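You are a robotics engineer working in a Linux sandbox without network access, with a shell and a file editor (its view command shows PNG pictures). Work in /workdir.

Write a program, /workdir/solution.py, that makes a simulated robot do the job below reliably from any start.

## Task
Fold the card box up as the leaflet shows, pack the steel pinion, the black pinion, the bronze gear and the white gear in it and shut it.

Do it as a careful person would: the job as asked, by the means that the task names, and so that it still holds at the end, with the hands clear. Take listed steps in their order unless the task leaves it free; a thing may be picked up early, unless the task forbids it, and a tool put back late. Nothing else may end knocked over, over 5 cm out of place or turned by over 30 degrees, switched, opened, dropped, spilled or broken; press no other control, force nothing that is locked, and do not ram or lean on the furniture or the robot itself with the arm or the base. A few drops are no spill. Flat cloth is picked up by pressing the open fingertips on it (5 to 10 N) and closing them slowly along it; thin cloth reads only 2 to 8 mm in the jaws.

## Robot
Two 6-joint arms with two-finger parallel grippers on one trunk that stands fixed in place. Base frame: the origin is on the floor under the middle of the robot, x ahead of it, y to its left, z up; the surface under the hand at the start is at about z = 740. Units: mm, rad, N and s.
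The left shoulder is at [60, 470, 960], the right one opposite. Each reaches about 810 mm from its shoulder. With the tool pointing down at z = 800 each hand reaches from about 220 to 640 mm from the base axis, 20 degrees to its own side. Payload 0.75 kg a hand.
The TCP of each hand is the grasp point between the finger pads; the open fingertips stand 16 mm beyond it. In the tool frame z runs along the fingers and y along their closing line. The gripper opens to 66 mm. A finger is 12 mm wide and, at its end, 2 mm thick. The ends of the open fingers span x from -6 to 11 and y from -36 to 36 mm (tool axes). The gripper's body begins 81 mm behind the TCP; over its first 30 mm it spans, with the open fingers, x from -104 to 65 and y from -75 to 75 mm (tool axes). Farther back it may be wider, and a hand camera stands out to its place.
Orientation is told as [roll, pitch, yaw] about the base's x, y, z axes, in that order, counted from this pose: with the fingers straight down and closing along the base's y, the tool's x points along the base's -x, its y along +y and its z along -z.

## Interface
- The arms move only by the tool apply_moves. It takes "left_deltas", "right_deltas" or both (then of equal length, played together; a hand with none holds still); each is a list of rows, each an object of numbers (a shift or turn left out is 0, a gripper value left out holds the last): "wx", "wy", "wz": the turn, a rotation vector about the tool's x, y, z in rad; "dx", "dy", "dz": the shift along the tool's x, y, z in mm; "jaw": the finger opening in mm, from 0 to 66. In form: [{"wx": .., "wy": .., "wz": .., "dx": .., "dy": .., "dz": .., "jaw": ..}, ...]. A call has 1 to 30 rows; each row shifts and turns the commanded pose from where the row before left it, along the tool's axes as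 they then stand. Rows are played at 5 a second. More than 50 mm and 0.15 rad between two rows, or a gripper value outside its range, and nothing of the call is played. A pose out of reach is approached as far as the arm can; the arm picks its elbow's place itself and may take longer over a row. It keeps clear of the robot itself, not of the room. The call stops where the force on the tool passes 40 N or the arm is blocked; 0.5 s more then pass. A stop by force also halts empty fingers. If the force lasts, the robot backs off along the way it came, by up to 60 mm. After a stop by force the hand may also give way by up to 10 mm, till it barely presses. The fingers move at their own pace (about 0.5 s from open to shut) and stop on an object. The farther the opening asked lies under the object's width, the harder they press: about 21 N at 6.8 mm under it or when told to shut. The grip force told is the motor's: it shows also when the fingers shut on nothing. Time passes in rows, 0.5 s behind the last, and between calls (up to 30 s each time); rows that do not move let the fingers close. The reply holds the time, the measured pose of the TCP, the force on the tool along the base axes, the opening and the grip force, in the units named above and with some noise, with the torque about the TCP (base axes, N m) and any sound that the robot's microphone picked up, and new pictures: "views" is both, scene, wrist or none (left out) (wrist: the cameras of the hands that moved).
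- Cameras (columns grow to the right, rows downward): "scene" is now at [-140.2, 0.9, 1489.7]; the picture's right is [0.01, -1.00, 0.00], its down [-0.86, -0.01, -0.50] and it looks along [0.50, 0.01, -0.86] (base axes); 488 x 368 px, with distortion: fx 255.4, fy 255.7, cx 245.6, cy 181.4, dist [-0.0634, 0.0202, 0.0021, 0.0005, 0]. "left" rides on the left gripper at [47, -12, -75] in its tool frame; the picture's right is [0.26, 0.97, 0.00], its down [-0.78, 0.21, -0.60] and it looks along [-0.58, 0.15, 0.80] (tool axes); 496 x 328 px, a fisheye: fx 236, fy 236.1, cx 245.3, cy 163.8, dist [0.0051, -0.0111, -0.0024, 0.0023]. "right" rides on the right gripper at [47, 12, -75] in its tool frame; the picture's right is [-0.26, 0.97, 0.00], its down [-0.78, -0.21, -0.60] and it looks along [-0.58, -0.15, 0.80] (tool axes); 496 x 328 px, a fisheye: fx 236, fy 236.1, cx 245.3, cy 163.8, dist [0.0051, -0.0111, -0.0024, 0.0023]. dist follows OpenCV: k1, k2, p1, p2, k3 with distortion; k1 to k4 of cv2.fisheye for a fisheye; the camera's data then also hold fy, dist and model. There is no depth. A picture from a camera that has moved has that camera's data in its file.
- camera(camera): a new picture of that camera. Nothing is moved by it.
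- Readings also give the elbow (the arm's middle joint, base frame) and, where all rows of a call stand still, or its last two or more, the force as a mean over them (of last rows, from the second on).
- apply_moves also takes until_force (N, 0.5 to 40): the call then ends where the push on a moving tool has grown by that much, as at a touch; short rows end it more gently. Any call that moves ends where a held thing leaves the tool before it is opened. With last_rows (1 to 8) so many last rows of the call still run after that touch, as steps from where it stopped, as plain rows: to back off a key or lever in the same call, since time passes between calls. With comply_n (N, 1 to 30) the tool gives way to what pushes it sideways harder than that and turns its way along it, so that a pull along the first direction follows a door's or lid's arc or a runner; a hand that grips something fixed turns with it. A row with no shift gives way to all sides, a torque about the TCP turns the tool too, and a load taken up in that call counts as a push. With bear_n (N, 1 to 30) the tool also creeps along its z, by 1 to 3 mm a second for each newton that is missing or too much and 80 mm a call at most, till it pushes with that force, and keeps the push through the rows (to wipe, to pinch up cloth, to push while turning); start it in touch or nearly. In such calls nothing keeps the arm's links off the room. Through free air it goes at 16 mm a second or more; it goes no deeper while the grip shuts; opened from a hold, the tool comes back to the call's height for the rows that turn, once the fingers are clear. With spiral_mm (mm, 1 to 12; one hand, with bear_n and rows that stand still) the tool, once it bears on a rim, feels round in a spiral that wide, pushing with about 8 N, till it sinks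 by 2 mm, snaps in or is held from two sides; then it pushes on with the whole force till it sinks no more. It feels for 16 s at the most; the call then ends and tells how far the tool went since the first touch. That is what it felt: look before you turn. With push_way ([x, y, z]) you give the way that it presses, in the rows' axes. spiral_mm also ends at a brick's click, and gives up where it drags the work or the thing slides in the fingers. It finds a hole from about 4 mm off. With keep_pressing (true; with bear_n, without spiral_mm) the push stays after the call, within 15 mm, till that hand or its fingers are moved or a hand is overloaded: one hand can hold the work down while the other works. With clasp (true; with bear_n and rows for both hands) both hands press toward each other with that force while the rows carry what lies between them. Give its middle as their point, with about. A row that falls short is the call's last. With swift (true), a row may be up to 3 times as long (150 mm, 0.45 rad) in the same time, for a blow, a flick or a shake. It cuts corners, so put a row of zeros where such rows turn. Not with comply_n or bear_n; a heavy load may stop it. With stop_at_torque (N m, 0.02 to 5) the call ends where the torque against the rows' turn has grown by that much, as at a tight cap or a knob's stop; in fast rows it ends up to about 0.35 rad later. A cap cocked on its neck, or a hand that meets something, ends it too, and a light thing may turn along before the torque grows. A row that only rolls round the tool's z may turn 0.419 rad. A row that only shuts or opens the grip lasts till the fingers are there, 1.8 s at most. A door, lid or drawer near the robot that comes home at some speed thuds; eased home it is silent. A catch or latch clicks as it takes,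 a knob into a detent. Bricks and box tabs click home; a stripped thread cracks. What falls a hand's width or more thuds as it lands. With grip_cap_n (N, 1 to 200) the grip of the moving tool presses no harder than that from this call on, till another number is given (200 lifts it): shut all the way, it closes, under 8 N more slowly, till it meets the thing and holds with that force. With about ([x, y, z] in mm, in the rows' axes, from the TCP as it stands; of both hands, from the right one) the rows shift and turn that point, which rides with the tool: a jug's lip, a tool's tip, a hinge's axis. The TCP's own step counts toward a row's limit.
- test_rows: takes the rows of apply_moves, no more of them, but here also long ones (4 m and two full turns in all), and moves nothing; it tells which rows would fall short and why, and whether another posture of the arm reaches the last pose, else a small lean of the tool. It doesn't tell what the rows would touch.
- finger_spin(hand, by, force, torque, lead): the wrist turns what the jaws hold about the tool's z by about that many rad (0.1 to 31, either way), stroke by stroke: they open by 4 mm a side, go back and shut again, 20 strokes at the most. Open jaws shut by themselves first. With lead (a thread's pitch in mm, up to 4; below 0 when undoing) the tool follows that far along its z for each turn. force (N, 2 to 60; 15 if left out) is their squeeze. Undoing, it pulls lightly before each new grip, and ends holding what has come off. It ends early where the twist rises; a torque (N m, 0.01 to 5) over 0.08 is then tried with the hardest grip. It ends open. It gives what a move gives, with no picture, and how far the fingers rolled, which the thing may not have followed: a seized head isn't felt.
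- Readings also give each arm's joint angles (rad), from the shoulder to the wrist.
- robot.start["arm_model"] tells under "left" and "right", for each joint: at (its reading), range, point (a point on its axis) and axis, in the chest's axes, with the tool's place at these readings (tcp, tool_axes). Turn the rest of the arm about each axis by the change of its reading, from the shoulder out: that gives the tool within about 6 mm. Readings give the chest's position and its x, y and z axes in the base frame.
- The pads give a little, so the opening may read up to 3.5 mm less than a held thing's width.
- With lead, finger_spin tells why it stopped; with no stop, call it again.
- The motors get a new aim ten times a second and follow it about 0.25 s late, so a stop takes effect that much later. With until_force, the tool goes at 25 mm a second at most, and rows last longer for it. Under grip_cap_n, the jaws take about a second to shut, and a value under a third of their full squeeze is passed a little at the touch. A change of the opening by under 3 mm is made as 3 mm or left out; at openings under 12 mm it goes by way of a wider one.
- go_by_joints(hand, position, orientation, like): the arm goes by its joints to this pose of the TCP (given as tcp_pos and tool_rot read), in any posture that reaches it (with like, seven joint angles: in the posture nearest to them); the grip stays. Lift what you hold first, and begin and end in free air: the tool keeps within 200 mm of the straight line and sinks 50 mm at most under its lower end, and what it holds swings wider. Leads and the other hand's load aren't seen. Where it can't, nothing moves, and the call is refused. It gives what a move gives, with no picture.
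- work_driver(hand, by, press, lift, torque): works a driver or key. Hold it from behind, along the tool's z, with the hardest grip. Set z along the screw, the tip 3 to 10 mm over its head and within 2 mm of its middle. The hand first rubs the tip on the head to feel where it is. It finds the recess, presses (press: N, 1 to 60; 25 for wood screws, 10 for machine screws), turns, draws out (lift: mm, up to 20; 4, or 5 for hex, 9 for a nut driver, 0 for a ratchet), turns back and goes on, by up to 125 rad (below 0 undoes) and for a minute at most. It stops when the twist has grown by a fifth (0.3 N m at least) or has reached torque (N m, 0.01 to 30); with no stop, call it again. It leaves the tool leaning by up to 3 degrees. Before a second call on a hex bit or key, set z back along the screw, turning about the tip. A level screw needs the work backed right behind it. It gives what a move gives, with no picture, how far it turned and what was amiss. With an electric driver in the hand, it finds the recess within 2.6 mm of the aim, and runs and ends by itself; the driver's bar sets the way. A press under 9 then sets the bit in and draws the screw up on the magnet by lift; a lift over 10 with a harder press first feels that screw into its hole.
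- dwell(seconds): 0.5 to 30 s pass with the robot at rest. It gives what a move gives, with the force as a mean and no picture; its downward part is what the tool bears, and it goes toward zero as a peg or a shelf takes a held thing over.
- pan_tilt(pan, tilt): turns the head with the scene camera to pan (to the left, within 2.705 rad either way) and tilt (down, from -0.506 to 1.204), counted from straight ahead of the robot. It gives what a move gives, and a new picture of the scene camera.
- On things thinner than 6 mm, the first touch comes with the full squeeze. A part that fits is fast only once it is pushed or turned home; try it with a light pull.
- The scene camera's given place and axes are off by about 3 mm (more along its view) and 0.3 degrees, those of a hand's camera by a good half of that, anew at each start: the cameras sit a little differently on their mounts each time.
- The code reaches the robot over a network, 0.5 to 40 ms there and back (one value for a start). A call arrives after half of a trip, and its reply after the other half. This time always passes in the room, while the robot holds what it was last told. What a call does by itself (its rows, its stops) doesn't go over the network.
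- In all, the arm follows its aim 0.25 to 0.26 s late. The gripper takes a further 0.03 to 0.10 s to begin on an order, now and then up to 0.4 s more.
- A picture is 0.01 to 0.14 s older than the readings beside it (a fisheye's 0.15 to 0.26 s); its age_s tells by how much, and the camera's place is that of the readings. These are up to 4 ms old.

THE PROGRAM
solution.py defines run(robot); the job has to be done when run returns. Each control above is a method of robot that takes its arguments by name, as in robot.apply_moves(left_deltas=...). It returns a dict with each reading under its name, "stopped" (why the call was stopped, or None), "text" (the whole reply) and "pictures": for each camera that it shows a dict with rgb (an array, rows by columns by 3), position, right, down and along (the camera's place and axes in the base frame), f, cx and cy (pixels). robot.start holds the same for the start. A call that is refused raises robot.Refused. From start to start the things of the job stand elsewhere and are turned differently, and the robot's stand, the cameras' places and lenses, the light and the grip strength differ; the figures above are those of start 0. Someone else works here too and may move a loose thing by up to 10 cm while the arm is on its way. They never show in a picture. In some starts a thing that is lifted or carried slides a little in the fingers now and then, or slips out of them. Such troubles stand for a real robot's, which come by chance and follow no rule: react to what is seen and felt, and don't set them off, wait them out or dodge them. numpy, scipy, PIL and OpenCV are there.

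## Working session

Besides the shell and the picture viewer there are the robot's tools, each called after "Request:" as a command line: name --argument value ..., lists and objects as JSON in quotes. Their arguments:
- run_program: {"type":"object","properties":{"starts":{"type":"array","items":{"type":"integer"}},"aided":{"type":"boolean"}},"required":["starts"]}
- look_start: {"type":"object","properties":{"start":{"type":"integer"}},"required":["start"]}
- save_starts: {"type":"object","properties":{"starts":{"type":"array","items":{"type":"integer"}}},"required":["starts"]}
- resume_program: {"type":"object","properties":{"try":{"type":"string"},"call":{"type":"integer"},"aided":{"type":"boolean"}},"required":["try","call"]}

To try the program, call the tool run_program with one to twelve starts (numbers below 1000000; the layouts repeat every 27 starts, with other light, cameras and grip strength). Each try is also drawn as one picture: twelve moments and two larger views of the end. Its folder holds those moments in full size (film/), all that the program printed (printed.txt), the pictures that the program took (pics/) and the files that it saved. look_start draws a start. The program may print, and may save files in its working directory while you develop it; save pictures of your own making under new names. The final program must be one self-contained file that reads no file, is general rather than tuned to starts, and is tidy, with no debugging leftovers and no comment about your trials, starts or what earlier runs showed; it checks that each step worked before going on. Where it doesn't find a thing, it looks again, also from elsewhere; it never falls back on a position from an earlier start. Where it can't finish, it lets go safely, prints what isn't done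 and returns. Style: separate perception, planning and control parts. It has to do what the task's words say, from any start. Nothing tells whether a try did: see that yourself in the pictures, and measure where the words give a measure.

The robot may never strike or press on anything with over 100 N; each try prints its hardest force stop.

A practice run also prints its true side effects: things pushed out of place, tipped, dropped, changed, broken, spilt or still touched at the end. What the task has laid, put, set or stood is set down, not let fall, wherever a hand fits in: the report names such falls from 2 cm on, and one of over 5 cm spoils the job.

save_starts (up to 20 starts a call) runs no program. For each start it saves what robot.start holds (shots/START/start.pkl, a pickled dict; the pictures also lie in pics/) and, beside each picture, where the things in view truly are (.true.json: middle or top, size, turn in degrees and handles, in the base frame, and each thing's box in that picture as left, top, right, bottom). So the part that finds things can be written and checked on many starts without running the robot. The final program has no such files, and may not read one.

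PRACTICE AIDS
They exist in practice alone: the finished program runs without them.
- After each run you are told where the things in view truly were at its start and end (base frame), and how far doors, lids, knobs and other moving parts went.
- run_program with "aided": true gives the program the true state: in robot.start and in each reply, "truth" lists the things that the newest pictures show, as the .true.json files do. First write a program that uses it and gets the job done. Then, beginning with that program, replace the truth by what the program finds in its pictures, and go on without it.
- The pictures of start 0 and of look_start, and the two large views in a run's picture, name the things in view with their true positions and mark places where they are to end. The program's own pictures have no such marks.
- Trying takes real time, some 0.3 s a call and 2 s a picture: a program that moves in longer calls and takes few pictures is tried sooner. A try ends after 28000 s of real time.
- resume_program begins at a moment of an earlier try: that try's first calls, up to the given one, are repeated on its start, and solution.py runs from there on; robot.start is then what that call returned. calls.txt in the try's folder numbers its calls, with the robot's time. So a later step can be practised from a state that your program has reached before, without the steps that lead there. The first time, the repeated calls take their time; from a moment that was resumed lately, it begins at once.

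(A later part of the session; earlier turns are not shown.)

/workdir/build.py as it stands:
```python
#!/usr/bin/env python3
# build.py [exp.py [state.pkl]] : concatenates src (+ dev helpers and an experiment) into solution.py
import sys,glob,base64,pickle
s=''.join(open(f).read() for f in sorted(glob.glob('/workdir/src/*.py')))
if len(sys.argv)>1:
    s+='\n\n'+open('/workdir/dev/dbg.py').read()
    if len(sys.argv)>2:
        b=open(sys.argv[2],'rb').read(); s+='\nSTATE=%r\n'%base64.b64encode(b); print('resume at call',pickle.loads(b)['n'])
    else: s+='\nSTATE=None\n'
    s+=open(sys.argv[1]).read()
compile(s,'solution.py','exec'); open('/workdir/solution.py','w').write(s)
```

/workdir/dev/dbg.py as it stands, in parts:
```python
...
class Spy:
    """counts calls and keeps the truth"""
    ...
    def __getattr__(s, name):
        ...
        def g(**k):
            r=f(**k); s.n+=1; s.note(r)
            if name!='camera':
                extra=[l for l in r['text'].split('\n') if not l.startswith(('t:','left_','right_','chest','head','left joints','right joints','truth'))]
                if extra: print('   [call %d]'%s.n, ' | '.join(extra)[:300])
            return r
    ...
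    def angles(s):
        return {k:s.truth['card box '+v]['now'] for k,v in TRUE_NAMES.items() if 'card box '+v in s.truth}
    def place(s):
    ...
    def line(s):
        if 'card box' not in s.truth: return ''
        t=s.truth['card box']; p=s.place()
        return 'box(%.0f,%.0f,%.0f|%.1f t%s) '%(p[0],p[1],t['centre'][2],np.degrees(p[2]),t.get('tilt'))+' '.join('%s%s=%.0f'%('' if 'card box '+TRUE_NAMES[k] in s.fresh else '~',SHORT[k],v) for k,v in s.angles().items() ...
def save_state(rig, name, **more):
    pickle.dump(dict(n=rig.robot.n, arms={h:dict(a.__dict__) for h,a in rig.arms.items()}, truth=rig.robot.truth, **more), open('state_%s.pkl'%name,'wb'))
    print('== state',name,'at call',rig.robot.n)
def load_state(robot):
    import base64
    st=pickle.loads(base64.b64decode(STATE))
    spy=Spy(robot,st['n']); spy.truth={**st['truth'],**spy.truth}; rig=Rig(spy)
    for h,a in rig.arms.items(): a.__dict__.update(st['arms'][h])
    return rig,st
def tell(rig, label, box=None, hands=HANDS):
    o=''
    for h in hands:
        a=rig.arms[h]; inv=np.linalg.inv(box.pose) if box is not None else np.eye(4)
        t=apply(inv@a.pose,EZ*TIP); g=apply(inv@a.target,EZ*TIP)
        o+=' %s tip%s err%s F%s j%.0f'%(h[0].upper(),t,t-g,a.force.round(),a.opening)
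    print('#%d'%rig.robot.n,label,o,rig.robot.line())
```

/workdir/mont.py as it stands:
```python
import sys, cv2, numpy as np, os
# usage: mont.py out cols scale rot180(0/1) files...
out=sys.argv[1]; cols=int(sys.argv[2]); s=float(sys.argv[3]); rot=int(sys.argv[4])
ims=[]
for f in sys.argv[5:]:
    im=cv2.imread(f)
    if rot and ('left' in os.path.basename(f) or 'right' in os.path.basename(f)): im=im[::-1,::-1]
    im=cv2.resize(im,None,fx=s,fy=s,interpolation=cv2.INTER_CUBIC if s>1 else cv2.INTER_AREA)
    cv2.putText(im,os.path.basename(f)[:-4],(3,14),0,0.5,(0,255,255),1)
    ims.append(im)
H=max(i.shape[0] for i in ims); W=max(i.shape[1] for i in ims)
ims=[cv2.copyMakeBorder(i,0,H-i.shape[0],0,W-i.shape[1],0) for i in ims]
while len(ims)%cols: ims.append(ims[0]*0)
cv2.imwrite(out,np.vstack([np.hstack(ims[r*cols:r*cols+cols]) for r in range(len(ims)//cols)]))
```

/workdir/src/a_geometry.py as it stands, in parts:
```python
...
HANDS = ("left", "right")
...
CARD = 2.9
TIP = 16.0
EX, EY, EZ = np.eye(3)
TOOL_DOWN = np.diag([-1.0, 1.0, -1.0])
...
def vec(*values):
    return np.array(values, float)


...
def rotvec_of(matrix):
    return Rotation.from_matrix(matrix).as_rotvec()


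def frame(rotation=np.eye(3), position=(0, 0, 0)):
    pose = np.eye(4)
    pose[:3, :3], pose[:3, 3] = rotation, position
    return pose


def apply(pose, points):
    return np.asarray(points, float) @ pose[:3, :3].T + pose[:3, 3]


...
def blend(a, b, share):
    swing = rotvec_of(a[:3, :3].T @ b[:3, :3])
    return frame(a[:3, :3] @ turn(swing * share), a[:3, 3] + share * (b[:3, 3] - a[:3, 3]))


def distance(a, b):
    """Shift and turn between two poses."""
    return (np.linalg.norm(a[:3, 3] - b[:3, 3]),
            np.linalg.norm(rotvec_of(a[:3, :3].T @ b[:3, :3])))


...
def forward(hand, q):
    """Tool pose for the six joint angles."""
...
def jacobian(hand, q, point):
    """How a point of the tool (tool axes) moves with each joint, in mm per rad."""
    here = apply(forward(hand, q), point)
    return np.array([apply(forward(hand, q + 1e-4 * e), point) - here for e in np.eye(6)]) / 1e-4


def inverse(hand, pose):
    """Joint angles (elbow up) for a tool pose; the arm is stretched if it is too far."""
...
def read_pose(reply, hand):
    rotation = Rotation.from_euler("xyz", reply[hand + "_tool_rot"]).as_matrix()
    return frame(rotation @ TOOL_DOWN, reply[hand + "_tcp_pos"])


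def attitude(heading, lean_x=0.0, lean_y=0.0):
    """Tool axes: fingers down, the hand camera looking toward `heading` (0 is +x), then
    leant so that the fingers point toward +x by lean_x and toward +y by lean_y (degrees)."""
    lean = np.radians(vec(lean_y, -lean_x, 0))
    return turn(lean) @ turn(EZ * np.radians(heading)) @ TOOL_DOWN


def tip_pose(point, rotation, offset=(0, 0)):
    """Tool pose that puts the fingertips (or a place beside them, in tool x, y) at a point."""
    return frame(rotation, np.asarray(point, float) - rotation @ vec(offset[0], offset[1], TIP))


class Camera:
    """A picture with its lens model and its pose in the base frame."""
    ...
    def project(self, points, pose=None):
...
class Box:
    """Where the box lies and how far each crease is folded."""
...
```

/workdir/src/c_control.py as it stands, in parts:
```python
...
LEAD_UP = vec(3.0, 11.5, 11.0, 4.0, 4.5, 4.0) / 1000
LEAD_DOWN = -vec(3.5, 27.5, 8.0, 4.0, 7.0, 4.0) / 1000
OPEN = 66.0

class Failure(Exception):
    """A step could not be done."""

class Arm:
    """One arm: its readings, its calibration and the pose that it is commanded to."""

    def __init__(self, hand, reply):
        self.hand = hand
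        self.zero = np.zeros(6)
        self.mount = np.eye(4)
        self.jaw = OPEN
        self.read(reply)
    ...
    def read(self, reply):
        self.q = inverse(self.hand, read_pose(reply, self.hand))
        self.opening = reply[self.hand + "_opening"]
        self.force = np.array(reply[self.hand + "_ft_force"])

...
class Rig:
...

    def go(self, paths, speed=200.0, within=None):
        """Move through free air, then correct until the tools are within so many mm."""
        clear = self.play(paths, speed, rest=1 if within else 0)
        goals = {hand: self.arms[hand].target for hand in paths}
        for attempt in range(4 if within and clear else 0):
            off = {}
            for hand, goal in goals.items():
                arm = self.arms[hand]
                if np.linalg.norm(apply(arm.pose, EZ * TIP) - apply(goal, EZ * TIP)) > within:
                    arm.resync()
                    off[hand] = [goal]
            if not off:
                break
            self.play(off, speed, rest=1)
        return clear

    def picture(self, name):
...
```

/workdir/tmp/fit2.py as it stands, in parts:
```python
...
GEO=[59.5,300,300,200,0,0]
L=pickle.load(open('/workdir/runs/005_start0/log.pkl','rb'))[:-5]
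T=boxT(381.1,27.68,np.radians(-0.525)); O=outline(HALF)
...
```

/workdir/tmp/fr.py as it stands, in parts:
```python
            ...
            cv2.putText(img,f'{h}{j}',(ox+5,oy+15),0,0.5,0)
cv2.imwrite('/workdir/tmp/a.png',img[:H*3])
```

```bash
cd /workdir; head -28 runs/010_start0/printed.txt | cut -c1-200
```

```text
(0, 0, 0) [1.3 2.7 5.3] e [  3.  12.   3. -18.  -6.  17.] F [-3.1 -2.6  3.9] T [-0.16, 0.22, 0.03] tau [ 0.1  0.7 -1.   0.1 -0.9  0. ]
(0, 0, -6) [1.6 2.6 0.9] e [  4.  16.   3. -19. -10.  20.] F [-4.3 -4.5  7.9] T [-0.02, 0.12, -0.1] tau [ 0.4  1.8 -1.2  0.2 -1.3  0. ]
(0, 0, -10) [1.7 2.6 0.8] e [ -0.  26.   3.  -7. -19.   7.] F [-6.6 -5.9 18.4] T [-0.3, 0.46, -0.03] tau [ 0.3  5.4 -0.4  0.1 -1.9  0. ]
(-3, -3, -10) [1.7 2.5 0.8] e [ -1.  22.  11.  -8. -13.   6.] F [ 3.2  1.6 16.8] T [-0.42, 0.4, 0.1] tau [ 0.2  7.5  4.8 -0.1  0.8  0. ]
(-6, -6, -10) [1.8 2.4 0.8] e [ -2.  18.  18. -10.  -5.   7.] F [ 6.7  4.4 14.5] T [-0.29, 0.26, 0.06] tau [ 0.2  7.6  6.4 -0.1  1.8  0. ]
(0, 0, -10) [1.8 2.5 0.7] e [ 1. 29. -5. -9. -7.  9.] F [-11.   -8.9  15.8] T [-0.03, -0.07, -0.05] tau [ 0.2  3.2 -3.2  0.1 -3.   0. ]
(3, -3, -10) [1.9 2.5 0.6] e [ -9.  28.  -4. -12. -10.   1.] F [-14.6  -8.8  17.8] T [-0.04, -0.11, 0.01] tau [-0.7  3.4 -4.1 -0.2 -3.7  0. ]
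(6, -6, -10) [1.9 2.4 0.5] e [-17.  28.  -3. -18. -14.  -2.] F [-17.2  -6.7  18.5] T [-0.03, -0.1, -0.04] tau [-2.   3.5 -4.4 -0.6 -4.   0. ]
(12, -12, -10) [1.9 2.5 0.3] e [-34.  27.  -4. -29. -20.  -7.] F [-23.4  -2.9  19.9] T [0.12, -0.12, -0.05] tau [-4.7  3.4 -5.4 -1.5 -4.8  0. ]
(0, 0, -10) [1.8 2.6 0.5] e [  1.  23.   7. -11. -25.  14.] F [-7.7 -7.2 23.3] T [-0.18, 0.36, 0.03] tau [ 0.5  7.  -0.2  0.1 -2.3  0. ]
(-6, 6, -10) [1.8 2.7 0.8] e [ 18.  21.  12.  -0. -27.  20.] F [ 1.1 -9.5 23.3] T [-0.44, 0.58, 0.07] tau [ 3.3  8.3  2.4  1.1 -1.   0. ]
(-12, 12, -10) [1.6 2.8 1. ] e [ 35.  24.   8.  12. -18.  21.] F [  9.1 -12.6  19.7] T [-0.55, 0.57, 0.09] tau [6.2 7.9 3.8 2.1 0.1 0. ]
(0, 0, -10) [1.7 2.7 0.8] e [ -1.  27.  -0.  -4. -14.   4.] F [-10.1  -9.4  16.1] T [-0.1, -0.14, 0.02] tau [ 0.6  3.4 -3.   0.3 -3.   0. ]
(0, 0, -5) [1.6 2.7 1. ] e [-1. 14.  2. -5. -5.  3.] F [-7.8 -6.3  4.9] T [0.05, -0.24, 0.04] tau [ 0.1 -0.3 -3.5  0.1 -2.2  0. ]
(0, 0, 0) [3.8 5.2 8.5] e [ -6.  13.  11.   3.  -6. -15.] F [-2.5 -1.8  4.5] T [0.09, 0.12, 0.21] tau [ 0.   1.5 -0.1 -0.  -0.6  0. ]
(0, 0, -6) [3.7 5.5 4.9] e [ -6.  18.  10.   5. -11. -16.] F [-6.2 -4.5  9.2] T [-0.06, 0.18, 0.17] tau [ 0.1  2.8 -0.8  0.2 -1.4  0. ]
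(0, 0, -10) [3.8 5.5 4.7] e [ -5.  27.   9.  12. -17. -24.] F [-14.7  -9.8  18.3] T [-0.3, 0.09, -0.03] tau [-0.1  5.  -2.6  0.6 -3.1  0. ]
(-3, -3, -10) [3.9 5.4 4.8] e [ -6.  20.  21.   2. -20. -17.] F [-1.1 -4.2 14.6] T [0.02, 0.35, 0.33] tau [ 1.4  6.4  2.5 -0.7 -0.8  0. ]
(-6, -6, -10) [3.9 5.3 4.9] e [-10.  15.  30.  -9. -15. -17.] F [ 7.4  1.2 11.3] T [0.09, 0.19, 0.22] tau [ 1.5  6.9  5.7 -1.5  0.5  0. ]
(0, 0, -10) [3.9 5.5 4.7] e [ -4.  28.   4.  -2. -13. -12.] F [-14.7  -8.8  17. ] T [-0.24, 0.02, -0.17] tau [-0.5  4.5 -2.8  0.6 -3.   0. ]
(3, -3, -10) [4.  5.5 4.7] e [-11.  29.   0.  -7. -13.  -9.] F [-16.9  -8.1  19.1] T [-0.28, 0.04, -0.06] tau [-1.4  5.1 -3.   0.5 -3.7  0. ]
(6, -6, -10) [3.9 5.5 4.5] e [-18.  28.  -3. -15. -17.  -4.] F [-20.1  -7.3  19.4] T [-0.14, 0.09, -0.21] tau [-2.6  4.7 -4.1  0.6 -4.4  0. ]
(12, -12, -10) [4.1 5.5 4.4] e [-31.  27.  -2. -13. -27.  -8.] F [-25.2  -4.3  21.1] T [-0.11, 0.15, -0.17] tau [-5.2  4.6 -5.2  0.6 -5.8  0. ]
(0, 0, -10) [4.2 5.6 4.5] e [  2.  21.  14.  -1. -32.  -7.] F [-6.3 -9.9 21.8] T [0.01, 0.63, 0.48] tau [ 2.3  8.4  1.4 -0.3 -1.8  0. ]
(-6, 6, -10) [4.2 5.7 4.6] e [ 17.  21.  15.  -1. -24.  -1.] F [ -2.9 -13.5  20.9] T [-0.1, 0.52, 0.44] tau [ 4.7  8.3  2.  -0.2 -0.7  0. ]
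(-12, 12, -10) [4.2 5.7 4.8] e [ 30.  23.  16.   3. -15.   1.] F [ -0.3 -16.9  20.7] T [-0.19, 0.45, 0.46] tau [ 6.8  8.5  2.5 -0.1  0.2  0. ]
(0, 0, -10) [4.1 5.7 4.7] e [ -3.  27.   3. -10. -13.   1.] F [-15.1  -8.   16.3] T [-0.19, -0.01, -0.13] tau [-0.9  4.2 -3.   0.6 -3.1  0. ]
(0, 0, -5) [4.1 5.6 4.7] e [ -4.  15.   7. -14.  -7.   2.] F [-10.2  -4.2  10.9] T [-0.11, -0.04, -0.18] tau [-1.1  2.8 -1.9  0.3 -2.2  0. ]
```

```bash
cd /workdir; cat > tmp/hand.py <<'E'
exec(open('/workdir/src/a_geometry.py').read())
import pickle
L=pickle.load(open('/workdir/runs/005_start0/log.pkl','rb'))[-5:]
zr=vec(2.76,-0.28,0.45,-7.08,-2.3,-8.82)/100; zl=vec(-0.03,1.44,-2.6,-3.41,4.43,2.43)/100
out=[]
for (h,r,pic),ax,dep in ((L[0],0,-33),(L[2],1,0)):
    c=Camera(pic); q=inverse('right',read_pose(r,'right')); c.pose=forward('right',q+zr)@np.linalg.inv(forward('right',q))@c.pose
    T=forward('left',inverse('left',read_pose(r,'left'))+zl); s=4
    Z,A=np.meshgrid(np.arange(-190,40,1/s),np.arange(-130,100,1/s),indexing='ij')
    P=np.zeros(Z.shape+(3,)); P[...,2]=Z; P[...,ax]=A; P[...,1-ax]=dep
    uv=c.project(apply(T,P)).astype('f4'); im=cv2.remap(c.rgb,uv[...,0],uv[...,1],cv2.INTER_CUBIC)[...,::-1]
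    im=((im/255.)**0.6*255).astype('u1').copy()
    for z in range(-180,40,20): cv2.line(im,(0,(z+190)*s),(2000,(z+190)*s),(0,160,255),1); cv2.putText(im,str(z),(0,(z+190)*s-2),0,0.5,(0,0,255))
    for a in range(-120,100,20): cv2.line(im,((a+130)*s,0),((a+130)*s,2000),(0,160,255),1); cv2.putText(im,str(a),((a+130)*s,14),0,0.5,(0,0,255))
    out.append(im)
cv2.imwrite('/workdir/tmp/a.png',np.hstack(out))
# own camera: triangulate mirrored finger corners
h,r,pic=L[0]; c=Camera(pic); c.pose=np.linalg.inv(read_pose(r,'right'))@c.pose
W,H=496,328
def px(u,v): return vec(W-1-((u+.5)/1.8-.5),H-1-((v+.5)/1.8-.5))
for n,a,b in (('tip low',(326,422),(588,357)),('tip high',(322,385),(574,327)),('top',(178,70),(628,16)),('hole low',(293,365),(604,322)),('hole top',(172,95),(643,36)),('hole back',(90,270),(783,158))):
    f=lambda P:np.r_[c.project(P)-px(*a),c.project(P*[1,-1,1])-px(*b)]
    s=least_squares(f,[0,33,0]); print(n,s.x.round(1),s.fun.round(1))
E
python3 tmp/hand.py
```

```text
tip low [11.2 31.1 12.1] [ 0.   0.2 -0.1 -0.2]
tip high [ 2.7 30.7 11. ] [-0.  -0.2  0.1  0.2]
top [-18.4  38.1 -56. ] [ 0.2  0.5  0.1 -0.6]
hole low [ 4.8 34.1  1.4] [-1.4 -7.2  2.   7.8]
hole top [-13.3  38.3 -53.9] [ 0.2  0.5  0.1 -0.6]
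hole back [ 20.2  39.5 -52.6] [-0.5 -1.5  0.   2.2]
```

View /workdir/tmp/a.png

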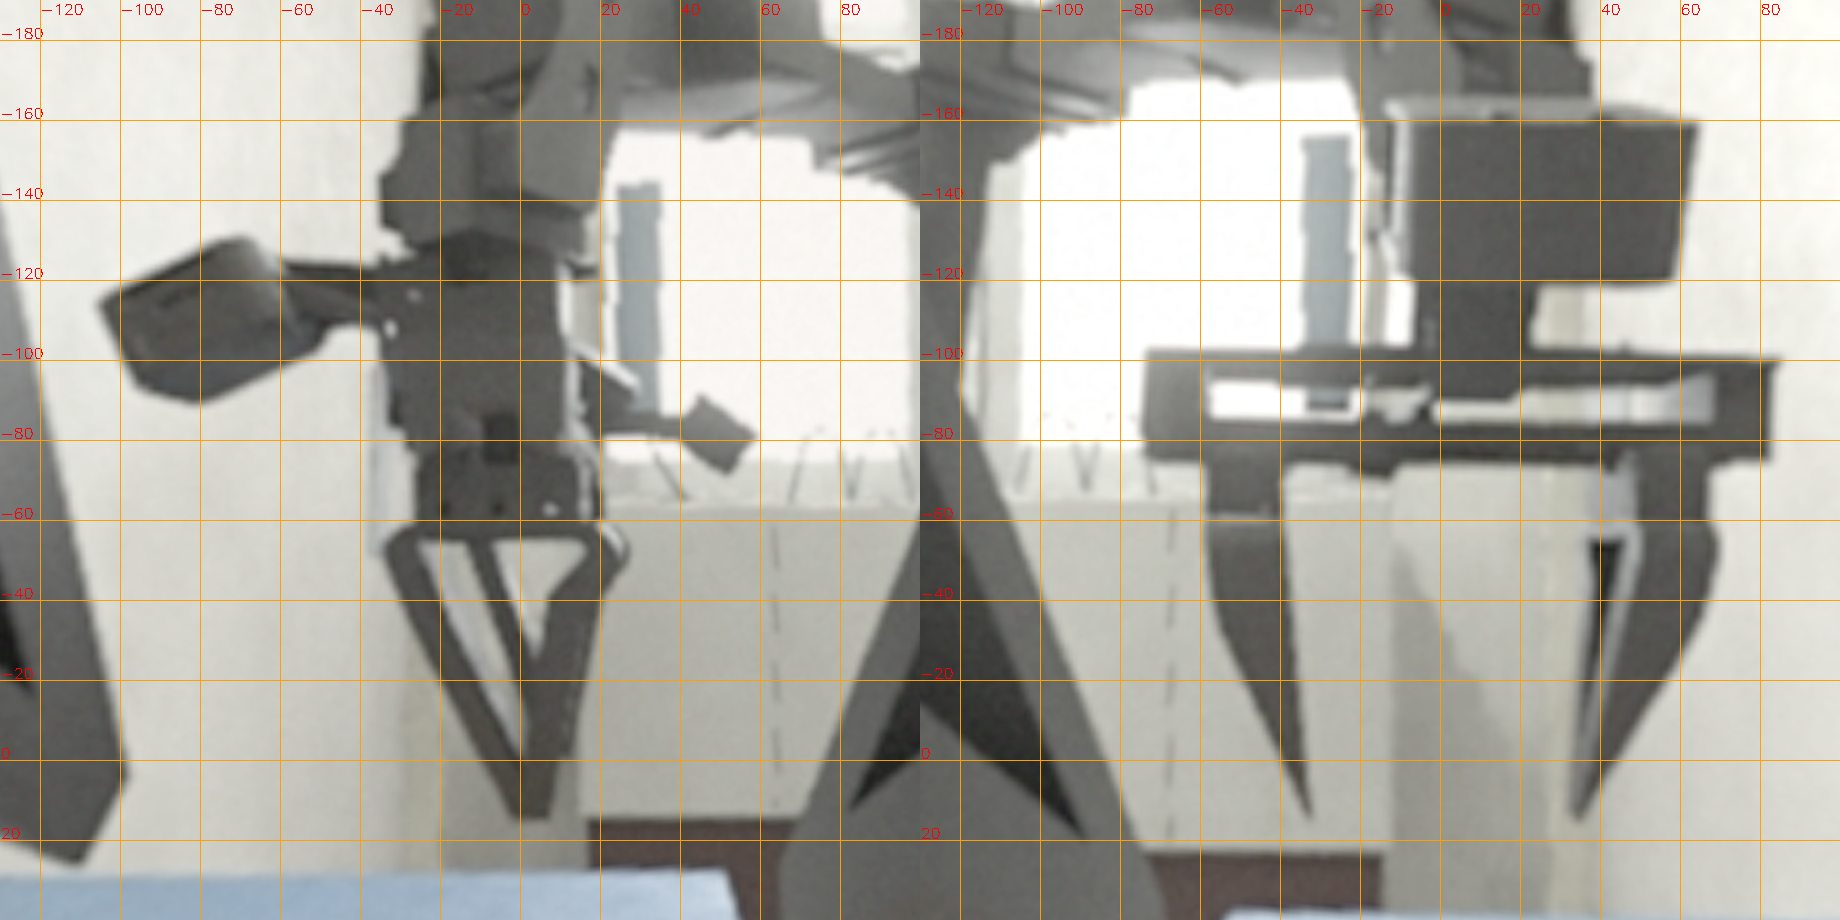

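```bash
cd /workdir
python3 - <<'E'
s=open('src/c_control.py').read()
a=s.index('class Arm:'); 
s=s[:a]+'''class Step:
    """A point of a path: true tool pose, finger opening and the force to press with."""

    def __init__(self, pose=None, jaw=None, push=None):
        self.pose, self.jaw, self.push = pose, jaw, push


class Arm:
    """One arm: its readings, its calibration and the pose that it is commanded to."""

    def __init__(self, hand, reply):
        self.hand = hand
        self.zero = np.zeros(6)
        self.mount = np.eye(4)
        self.read(reply)
        self.aim = read_pose(reply, hand)
        self.goal = self.q.copy()
        self.lead = np.zeros(6)
        self.jaw = OPEN
        self.push = np.zeros(3)

    def read(self, reply):
        self.q = inverse(self.hand, read_pose(reply, self.hand))
        self.opening = reply[self.hand + "_opening"]
        self.force = np.array(reply[self.hand + "_ft_force"])

    @property
    def pose(self):
        return forward(self.hand, self.q + self.zero)

    @property
    def target(self):
        return forward(self.hand, self.goal + self.zero)

    def joints_for(self, pose):
        q = inverse(self.hand, pose) - self.zero
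        if q[2] < 0.27 or q[1] > 1.2 or not 0.1 < q[4] < 2.17 or max(abs(q[3]), abs(q[5])) > 3.0:
            raise Failure(f"the {self.hand} arm cannot reach {np.round(pose[:3, 3])}")
        return q

    def aim_for(self, q, push):
        """The command that brings the joints to q against their friction and presses there."""
        step = q - self.goal
        full = np.where(step > 0, LEAD_UP, LEAD_DOWN)
        self.lead += (full - self.lead) * np.minimum(1, np.abs(step) / 0.003)
        self.goal, self.push = q, push
        return forward(self.hand, q + self.lead + self.strain())

    def strain(self):
        if not self.push.any():
            return np.zeros(6)
        return jacobian(self.hand, self.goal, EZ * TIP) @ self.push / 1000 / STIFFNESS

    def row_to(self, aim, jaw):
        step = np.linalg.inv(self.aim) @ aim
        self.aim, self.jaw = aim, jaw
        values = [*step[:3, 3], *rotvec_of(step[:3, :3]), jaw]
        return dict(zip(("dx", "dy", "dz", "wx", "wy", "wz", "jaw"), map(float, values)))

    def resync(self):
        """Take the command to be where the joints' readings and their friction put it."""
        self.goal = self.q.copy()
        self.aim = forward(self.hand, self.q + self.lead + self.strain())

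    def halt(self):
        """After a stop the robot commands the pose that it reads."""
        self.lead, self.push = np.zeros(6), np.zeros(3)
        self.resync()


class Rig:
    """Moves both arms along paths of true tool poses and takes pictures."""

    def __init__(self, robot):
        self.robot = robot
        self.reply = robot.start
        self.arms = {hand: Arm(hand, robot.start) for hand in HANDS}

    def take(self, reply):
        self.reply = reply
        for arm in self.arms.values():
            arm.read(reply)

    def play(self, paths, speed=150.0, rest=0, **options):
        """Run {hand: [pose or Step, ...]} together; True if nothing stopped them."""
        tracks = {hand: self._track(hand, path, speed) for hand, path in paths.items()}
        count = max(map(len, tracks.values())) + rest
        for track in tracks.values():
            track += track[-1:] * (count - len(track))
        rows = {hand: [] for hand in paths}
        for k in range(count):
            moves = {}
            for hand, track in tracks.items():
                arm, (q, jaw, push) = self.arms[hand], track[k]
                moves[hand] = (arm.aim, arm.aim_for(q, push), jaw)
            parts = int(np.max([np.divide(distance(a, b), (48, 0.145))
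                                for a, b, _ in moves.values()])) + 1
            for hand, (a, b, jaw) in moves.items():
                rows[hand] += [self.arms[hand].row_to(blend(a, b, (i + 1) / parts), jaw)
                               for i in range(parts)]
            if max(map(len, rows.values())) > 26 or k == count - 1:
                if not self._send(rows, options):
                    return False
                rows = {hand: [] for hand in paths}
        return True

    def _track(self, hand, path, speed):
        """Rows of (joints, jaw, push) along straight lines between the path's steps."""
        arm = self.arms[hand]
        track, last = [], Step(arm.target, arm.jaw, arm.push)
        for step in path:
            step = step if isinstance(step, Step) else Step(step)
            step = Step(last.pose if step.pose is None else step.pose,
                        last.jaw if step.jaw is None else step.jaw,
                        last.push if step.push is None else np.asarray(step.push, float))
            shift, swing = distance(last.pose, step.pose)
            size = max(shift, swing * 280, 2 * np.linalg.norm(step.push - last.push))
            count = max(1, int(np.ceil(size * 5 / speed - 0.01)))
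            for share in np.arange(1, count + 1) / count:
                track.append((arm.joints_for(blend(last.pose, step.pose, share)),
                              last.jaw + share * (step.jaw - last.jaw),
                              last.push + share * (step.push - last.push)))
            last = step
        return track

    def _send(self, rows, options):
        self.take(self.robot.apply_moves(**{h + "_deltas": r for h, r in rows.items()}, **options))
        for hand in rows:
            if self.reply["stopped"]:
                self.arms[hand].halt()
            elif f"{hand} hand out of reach" in self.reply["text"]:
                self.arms[hand].resync()
        return not self.reply["stopped"] and "out of reach" not in self.reply["text"]

'''+s[s.index('    def go(self, paths'):]
s=s.replace('OPEN = 66.0','STIFFNESS = vec(160, 300, 400, 85, 100, 80)  # N m per rad\nOPEN = 66.0')
open('src/c_control.py','w').write(s)
s=open('src/a_geometry.py').read()
s=s.replace('''def tip_pose(point, rotation, offset=(0, 0)):
    """Tool pose that puts the fingertips (or a place beside them, in tool x, y) at a point."""
    return frame(rotation, np.asarray(point, float) - rotation @ vec(offset[0], offset[1], TIP))
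''','''def tip_pose(point, rotation, across=0.0):
    """Tool pose that puts the middle between the fingertips, or a place `across` it along
    the closing line, at a point."""
    return frame(rotation, np.asarray(point, float) - rotation @ vec(TIP_X, across, TIP))
''').replace('TIP = 16.0\n','TIP, TIP_X = 16.0, 4.5\n')
open('src/a_geometry.py','w').write(s)
s=open('dev/dbg.py').read()
s=s.replace("def tell(rig, label, box=None, hands=HANDS):","def tell(rig, label, box=None, hands=HANDS, across=0):").replace("t=apply(inv@a.pose,EZ*TIP); g=apply(inv@a.target,EZ*TIP)","t=apply(inv@a.pose,(TIP_X,across,TIP)); g=apply(inv@a.target,(TIP_X,across,TIP))")
s=s.replace("if extra: print","extra=[l for l in extra if not l.startswith('stops so far')]\n                if extra: print")
s+='''
def cal0(rig):
    rig.arms['right'].zero=vec(2.76,-0.28,0.45,-7.08,-2.3,-8.82)/100; rig.arms['left'].zero=vec(-0.03,1.44,-2.6,-3.41,4.43,2.43)/100
def tbox(rig): return Box(rig.robot.place(), rig.robot.angles())
'''
open('dev/dbg.py','w').write(s)
E
cat > dev/e1.py <<'E'
def run(robot):
    rig=Rig(Spy(robot)); cal0(rig); box=tbox(rig); B=box.pose
    L,R=rig.arms['left'],rig.arms['right']
    hold=attitude(-90,0,-35)
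    rig.go({'left':[Step(B@tip_pose((10,60,60),hold),0),B@tip_pose((10,60,20),hold)],'right':[B@tip_pose((-60,-150,100),attitude(90))]},within=1.5)
    rig.picture('scene')
    rig.play({'left':[B@tip_pose((10,60,5),hold),Step(push=(0,0,-6))]},50,rest=1); tell(rig,'press',box,['left'])
    rig.play({'left':[B@tip_pose((40,60,5),hold)]},50,rest=1); tell(rig,'drag',box,['left'])
    rig.play({'left':[Step(push=(0,0,-10))]},50,rest=1); tell(rig,'press',box,['left'])
    box=tbox(rig); B=box.pose
    a=attitude(90,20,0); c=33*np.sign((a[:,1]@-EX))
    rig.go({'right':[B@tip_pose((-145,-40,60),a,c),B@tip_pose((-145,-40,15),a,c)]},within=1.5); tell(rig,'above',box,['right'],c)
    save_state(rig,'above')
    rig.play({'right':[B@tip_pose((-145,-40,1),a,c),Step(push=(0,0,-3))]},50,rest=1); tell(rig,'down',box,['right'],c)
    for x,z,f in ((-140,1,3),(-135,1,3),(-131,1,3),(-128,1,3),(-128,1,0),(-128,4,0),(-128,8,0),(-125,14,0),(-120,20,0),(-110,25,0)):
        rig.play({'right':[Step(B@tip_pose((x,-40,z),a,c),push=(0,0,-f))]},50,rest=1); tell(rig,'push',box,['right'],c)
        if z==8: rig.picture('right'); rig.picture('scene')
    rig.picture('right'); rig.picture('scene'); tell(rig,'pic',box,['right'],c)
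    save_state(rig,'end')
E
./build.py dev/e1.py
```

```text
(no output)
```

Request:
run_program --starts '[0]' --aided true

```text
start 0: the program ran to its end; ended at 24 s after 25 calls; force stops 0; side effects: sb box is still touched; picture: runs/011_start0/film.png
truly, at the start (base frame, mm): card box middle [381.0, 28.0, 741.0], turned 0.0 degrees; steel pinion middle [606.0, 103.0, 749.0], turned -39.0 degrees; card box inside top [381.0, 29.0, 743.0], turned 0.0 degrees; black pinion middle [591.0, 231.0, 749.0], turned 88.0 degrees; bronze gear middle [583.0, 299.0, 749.0], turned -73.0 degrees; white gear middle [583.0, -101.0, 749.0], turned 9.0 degrees; card box front wall middle [380.0, -81.0, 741.0], turned to -0.0 degrees (shut 90.0, open 0.0); card box wall top middle [380.0, -110.0, 741.0], turned to -0.0 degrees (shut 90.0, open 0.0); card box inner wall middle [380.0, -140.0, 741.0], turned to -0.0 degrees (shut 90.0, open 0.0); card box left front ear middle [272.0, -79.0, 741.0], turned to -0.0 degrees (shut 90.0, open 0.0); card box left side middle [273.0, 29.0, 741.0], turned to -0.0 degrees (shut 90.0, open 0.0); card box right front ear middle [488.0, -81.0, 741.0], turned to -0.0 degrees (shut 90.0, open 0.0); card box lid middle [383.0, 239.0, 741.0], turned to 0.0 degrees (shut 90.0, open 0.0); card box back wall middle [382.0, 136.0, 741.0], turned to -0.0 degrees (shut 90.0, open 0.0); card box right side middle [489.0, 27.0, 741.0], turned to -0.0 degrees (shut 90.0, open 0.0); card box left lid wing middle [285.0, 243.0, 741.0], turned to 0.0 degrees (shut 90.0, open 0.0)
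truly, at the end (base frame, mm): card box middle [410.0, 24.0, 741.0], turned 0.0 degrees; steel pinion middle [606.0, 103.0, 749.0], turned -39.0 degrees; card box inside top [410.0, 25.0, 743.0], turned 0.0 degrees; black pinion middle [591.0, 231.0, 749.0], turned 88.0 degrees; bronze gear middle [583.0, 299.0, 749.0], turned -73.0 degrees; white gear middle [583.0, -101.0, 749.0], turned 9.0 degrees; card box back wall middle [410.0, 132.0, 741.0], turned to 0.1 degrees (shut 90.0, open 0.0); card box left side middle [302.0, 23.0, 742.0], turned to 1.3 degrees (shut 90.0, open 0.0); card box left front ear middle [303.0, -84.0, 742.0], turned to -0.0 degrees (shut 90.0, open 0.0); card box right back ear middle [518.0, 132.0, 742.0], turned to 0.1 degrees (shut 90.0, open 0.0); card box right side middle [518.0, 24.0, 742.0], turned to 0.1 degrees (shut 90.0, open 0.0); card box front wall middle [411.0, -85.0, 742.0], turned to 0.1 degrees (shut 90.0, open 0.0); card box left back ear middle [302.0, 131.0, 742.0], turned to 0.1 degrees (shut 90.0, open 0.0); card box wall top middle [411.0, -115.0, 742.0], turned to -0.0 degrees (shut 90.0, open 0.0); card box lid middle [409.0, 235.0, 741.0], turned to -0.0 degrees (shut 90.0, open 0.0); card box inner wall middle [411.0, -144.0, 742.0], turned to -0.0 degrees (shut 90.0, open 0.0)
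truly, parts that move: card box front wall turns from 90 (shut) to 0 (open) degrees: -0 at the start, -0 to 0.1 on the way, 0.1 at the end; card box wall top turns from 90 (shut) to 0 (open) degrees: -0 at the start, -0 to -0 on the way, -0 at the end; card box inner wall turns from 90 (shut) to 0 (open) degrees: -0 at the start, -0 to -0 on the way, -0 at the end; card box left front ear turns from 90 (shut) to 0 (open) degrees: -0 at the start, -0 to -0 on the way, -0 at the end; card box left side turns from 90 (shut) to 0 (open) degrees: -0 at the start, -0 to 2 on the way, 1.3 at the end; card box right front ear turns from 90 (shut) to 0 (open) degrees: -0 at the start, -0 to -0 on the way, -0 at the end; card box lid turns from 90 (shut) to 0 (open) degrees: 0 at the start, 0 to 0 on the way, -0 at the end; card box back wall turns from 90 (shut) to 0 (open) degrees: -0 at the start, -0 to 0.1 on the way, 0.1 at the end
#4 press  L tip[11.7 58.9  5.3] err[ 1.7 -1.1  0.3] F[-6.  5. 12.] j0 box(382,27,741|-0.5 t0) 
#5 drag  L tip[36.8 56.   4.9] err[-3.2 -4.  -0.1] F[-12.   7.  10.] j0 box(406,23,741|-0.7 t0) 
#6 press  L tip[37.  55.9  4.7] err[-3.  -4.1 -0.3] F[-8.  3. 14.] j0 box(406,23,741|-0.7 t0) 
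#10 above  R tip[-144.5  -39.4   15.2] err[0.5 0.6 0.2] F[-1. -2. -5.] j66 box(406,23,741|-1.1 t0) 
== state above at call 10
#11 down  R tip[-143.7  -37.9    3.9] err[1.3 2.1 2.9] F[-3. -6. 10.] j66 box(406,23,741|-1.1 t0) 
#12 push  R tip[-143.6  -37.9    3.8] err[-3.6  2.1  2.8] F[ -9. -15.   9.] j66 box(407,23,741|-1.1 t0) 
#13 push  R tip[-141.2  -37.3    3.7] err[-6.2  2.7  2.7] F[-10. -13.  10.] j66 box(407,23,741|-1.1 t0) 
#14 push  R tip[-139.   -37.     3.5] err[-8.   3.   2.5] F[-12. -12.  10.] j66 box(407,23,741|-1.1 t0) 
#15 push  R tip[-136.   -37.1    3.6] err[-8.   2.9  2.6] F[-12. -12.  10.] j66 box(407,23,741|-1.1 t0) 
#16 push  R tip[-133.3  -37.     3.8] err[-5.3  3.   2.8] F[-10. -14.   5.] j66 box(408,23,741|-0.7 t0) 
#17 push  R tip[-131.   -38.3    4.4] err[-3.   1.7  0.4] F[-4. -2. -7.] j66 box(410,24,741|0.0 t0) 
#18 push  R tip[-130.4  -39.1    6.5] err[-2.4  0.9 -1.5] F[-2.  2. -7.] j66 box(410,24,741|0.4 t0) nS=2
#21 push  R tip[-124.1  -40.5   13.4] err[ 0.9 -0.5 -0.6] F[-1. -2. -6.] j66 box(410,24,741|0.4 t0) nS=1
#22 push  R tip[-118.   -40.1   21.8] err[ 2.  -0.1  1.8] F[ 3.  8. -7.] j66 box(410,24,741|0.4 t0) nS=1
#23 push  R tip[-109.1  -39.9   27.5] err[0.9 0.1 2.5] F[-3. -5. -3.] j66 box(410,24,741|0.4 t0) nS=1
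#25 pic  R tip[-109.1  -39.9   27.5] err[0.9 0.1 2.5] F[-3. -5. -3.] j66 box(410,24,741|0.4 t0) nS=1
== state end at call 25
```

```bash
cd /workdir; P=runs/011_start0; head -8 $P/printed.txt | cut -c1-200;  python3 mont.py tmp/a.png 2 1.3 1 $(ls $P/pics/*.png | tail -4)
```

```text
#4 press  L tip[11.7 58.9  5.3] err[ 1.7 -1.1  0.3] F[-6.  5. 12.] j0 box(382,27,741|-0.5 t0) 
#5 drag  L tip[36.8 56.   4.9] err[-3.2 -4.  -0.1] F[-12.   7.  10.] j0 box(406,23,741|-0.7 t0) 
#6 press  L tip[37.  55.9  4.7] err[-3.  -4.1 -0.3] F[-8.  3. 14.] j0 box(406,23,741|-0.7 t0) 
#10 above  R tip[-144.5  -39.4   15.2] err[0.5 0.6 0.2] F[-1. -2. -5.] j66 box(406,23,741|-1.1 t0) 
== state above at call 10
#11 down  R tip[-143.7  -37.9    3.9] err[1.3 2.1 2.9] F[-3. -6. 10.] j66 box(406,23,741|-1.1 t0) 
#12 push  R tip[-143.6  -37.9    3.8] err[-3.6  2.1  2.8] F[ -9. -15.   9.] j66 box(407,23,741|-1.1 t0) 
#13 push  R tip[-141.2  -37.3    3.7] err[-6.2  2.7  2.7] F[-10. -13.  10.] j66 box(407,23,741|-1.1 t0) 
```

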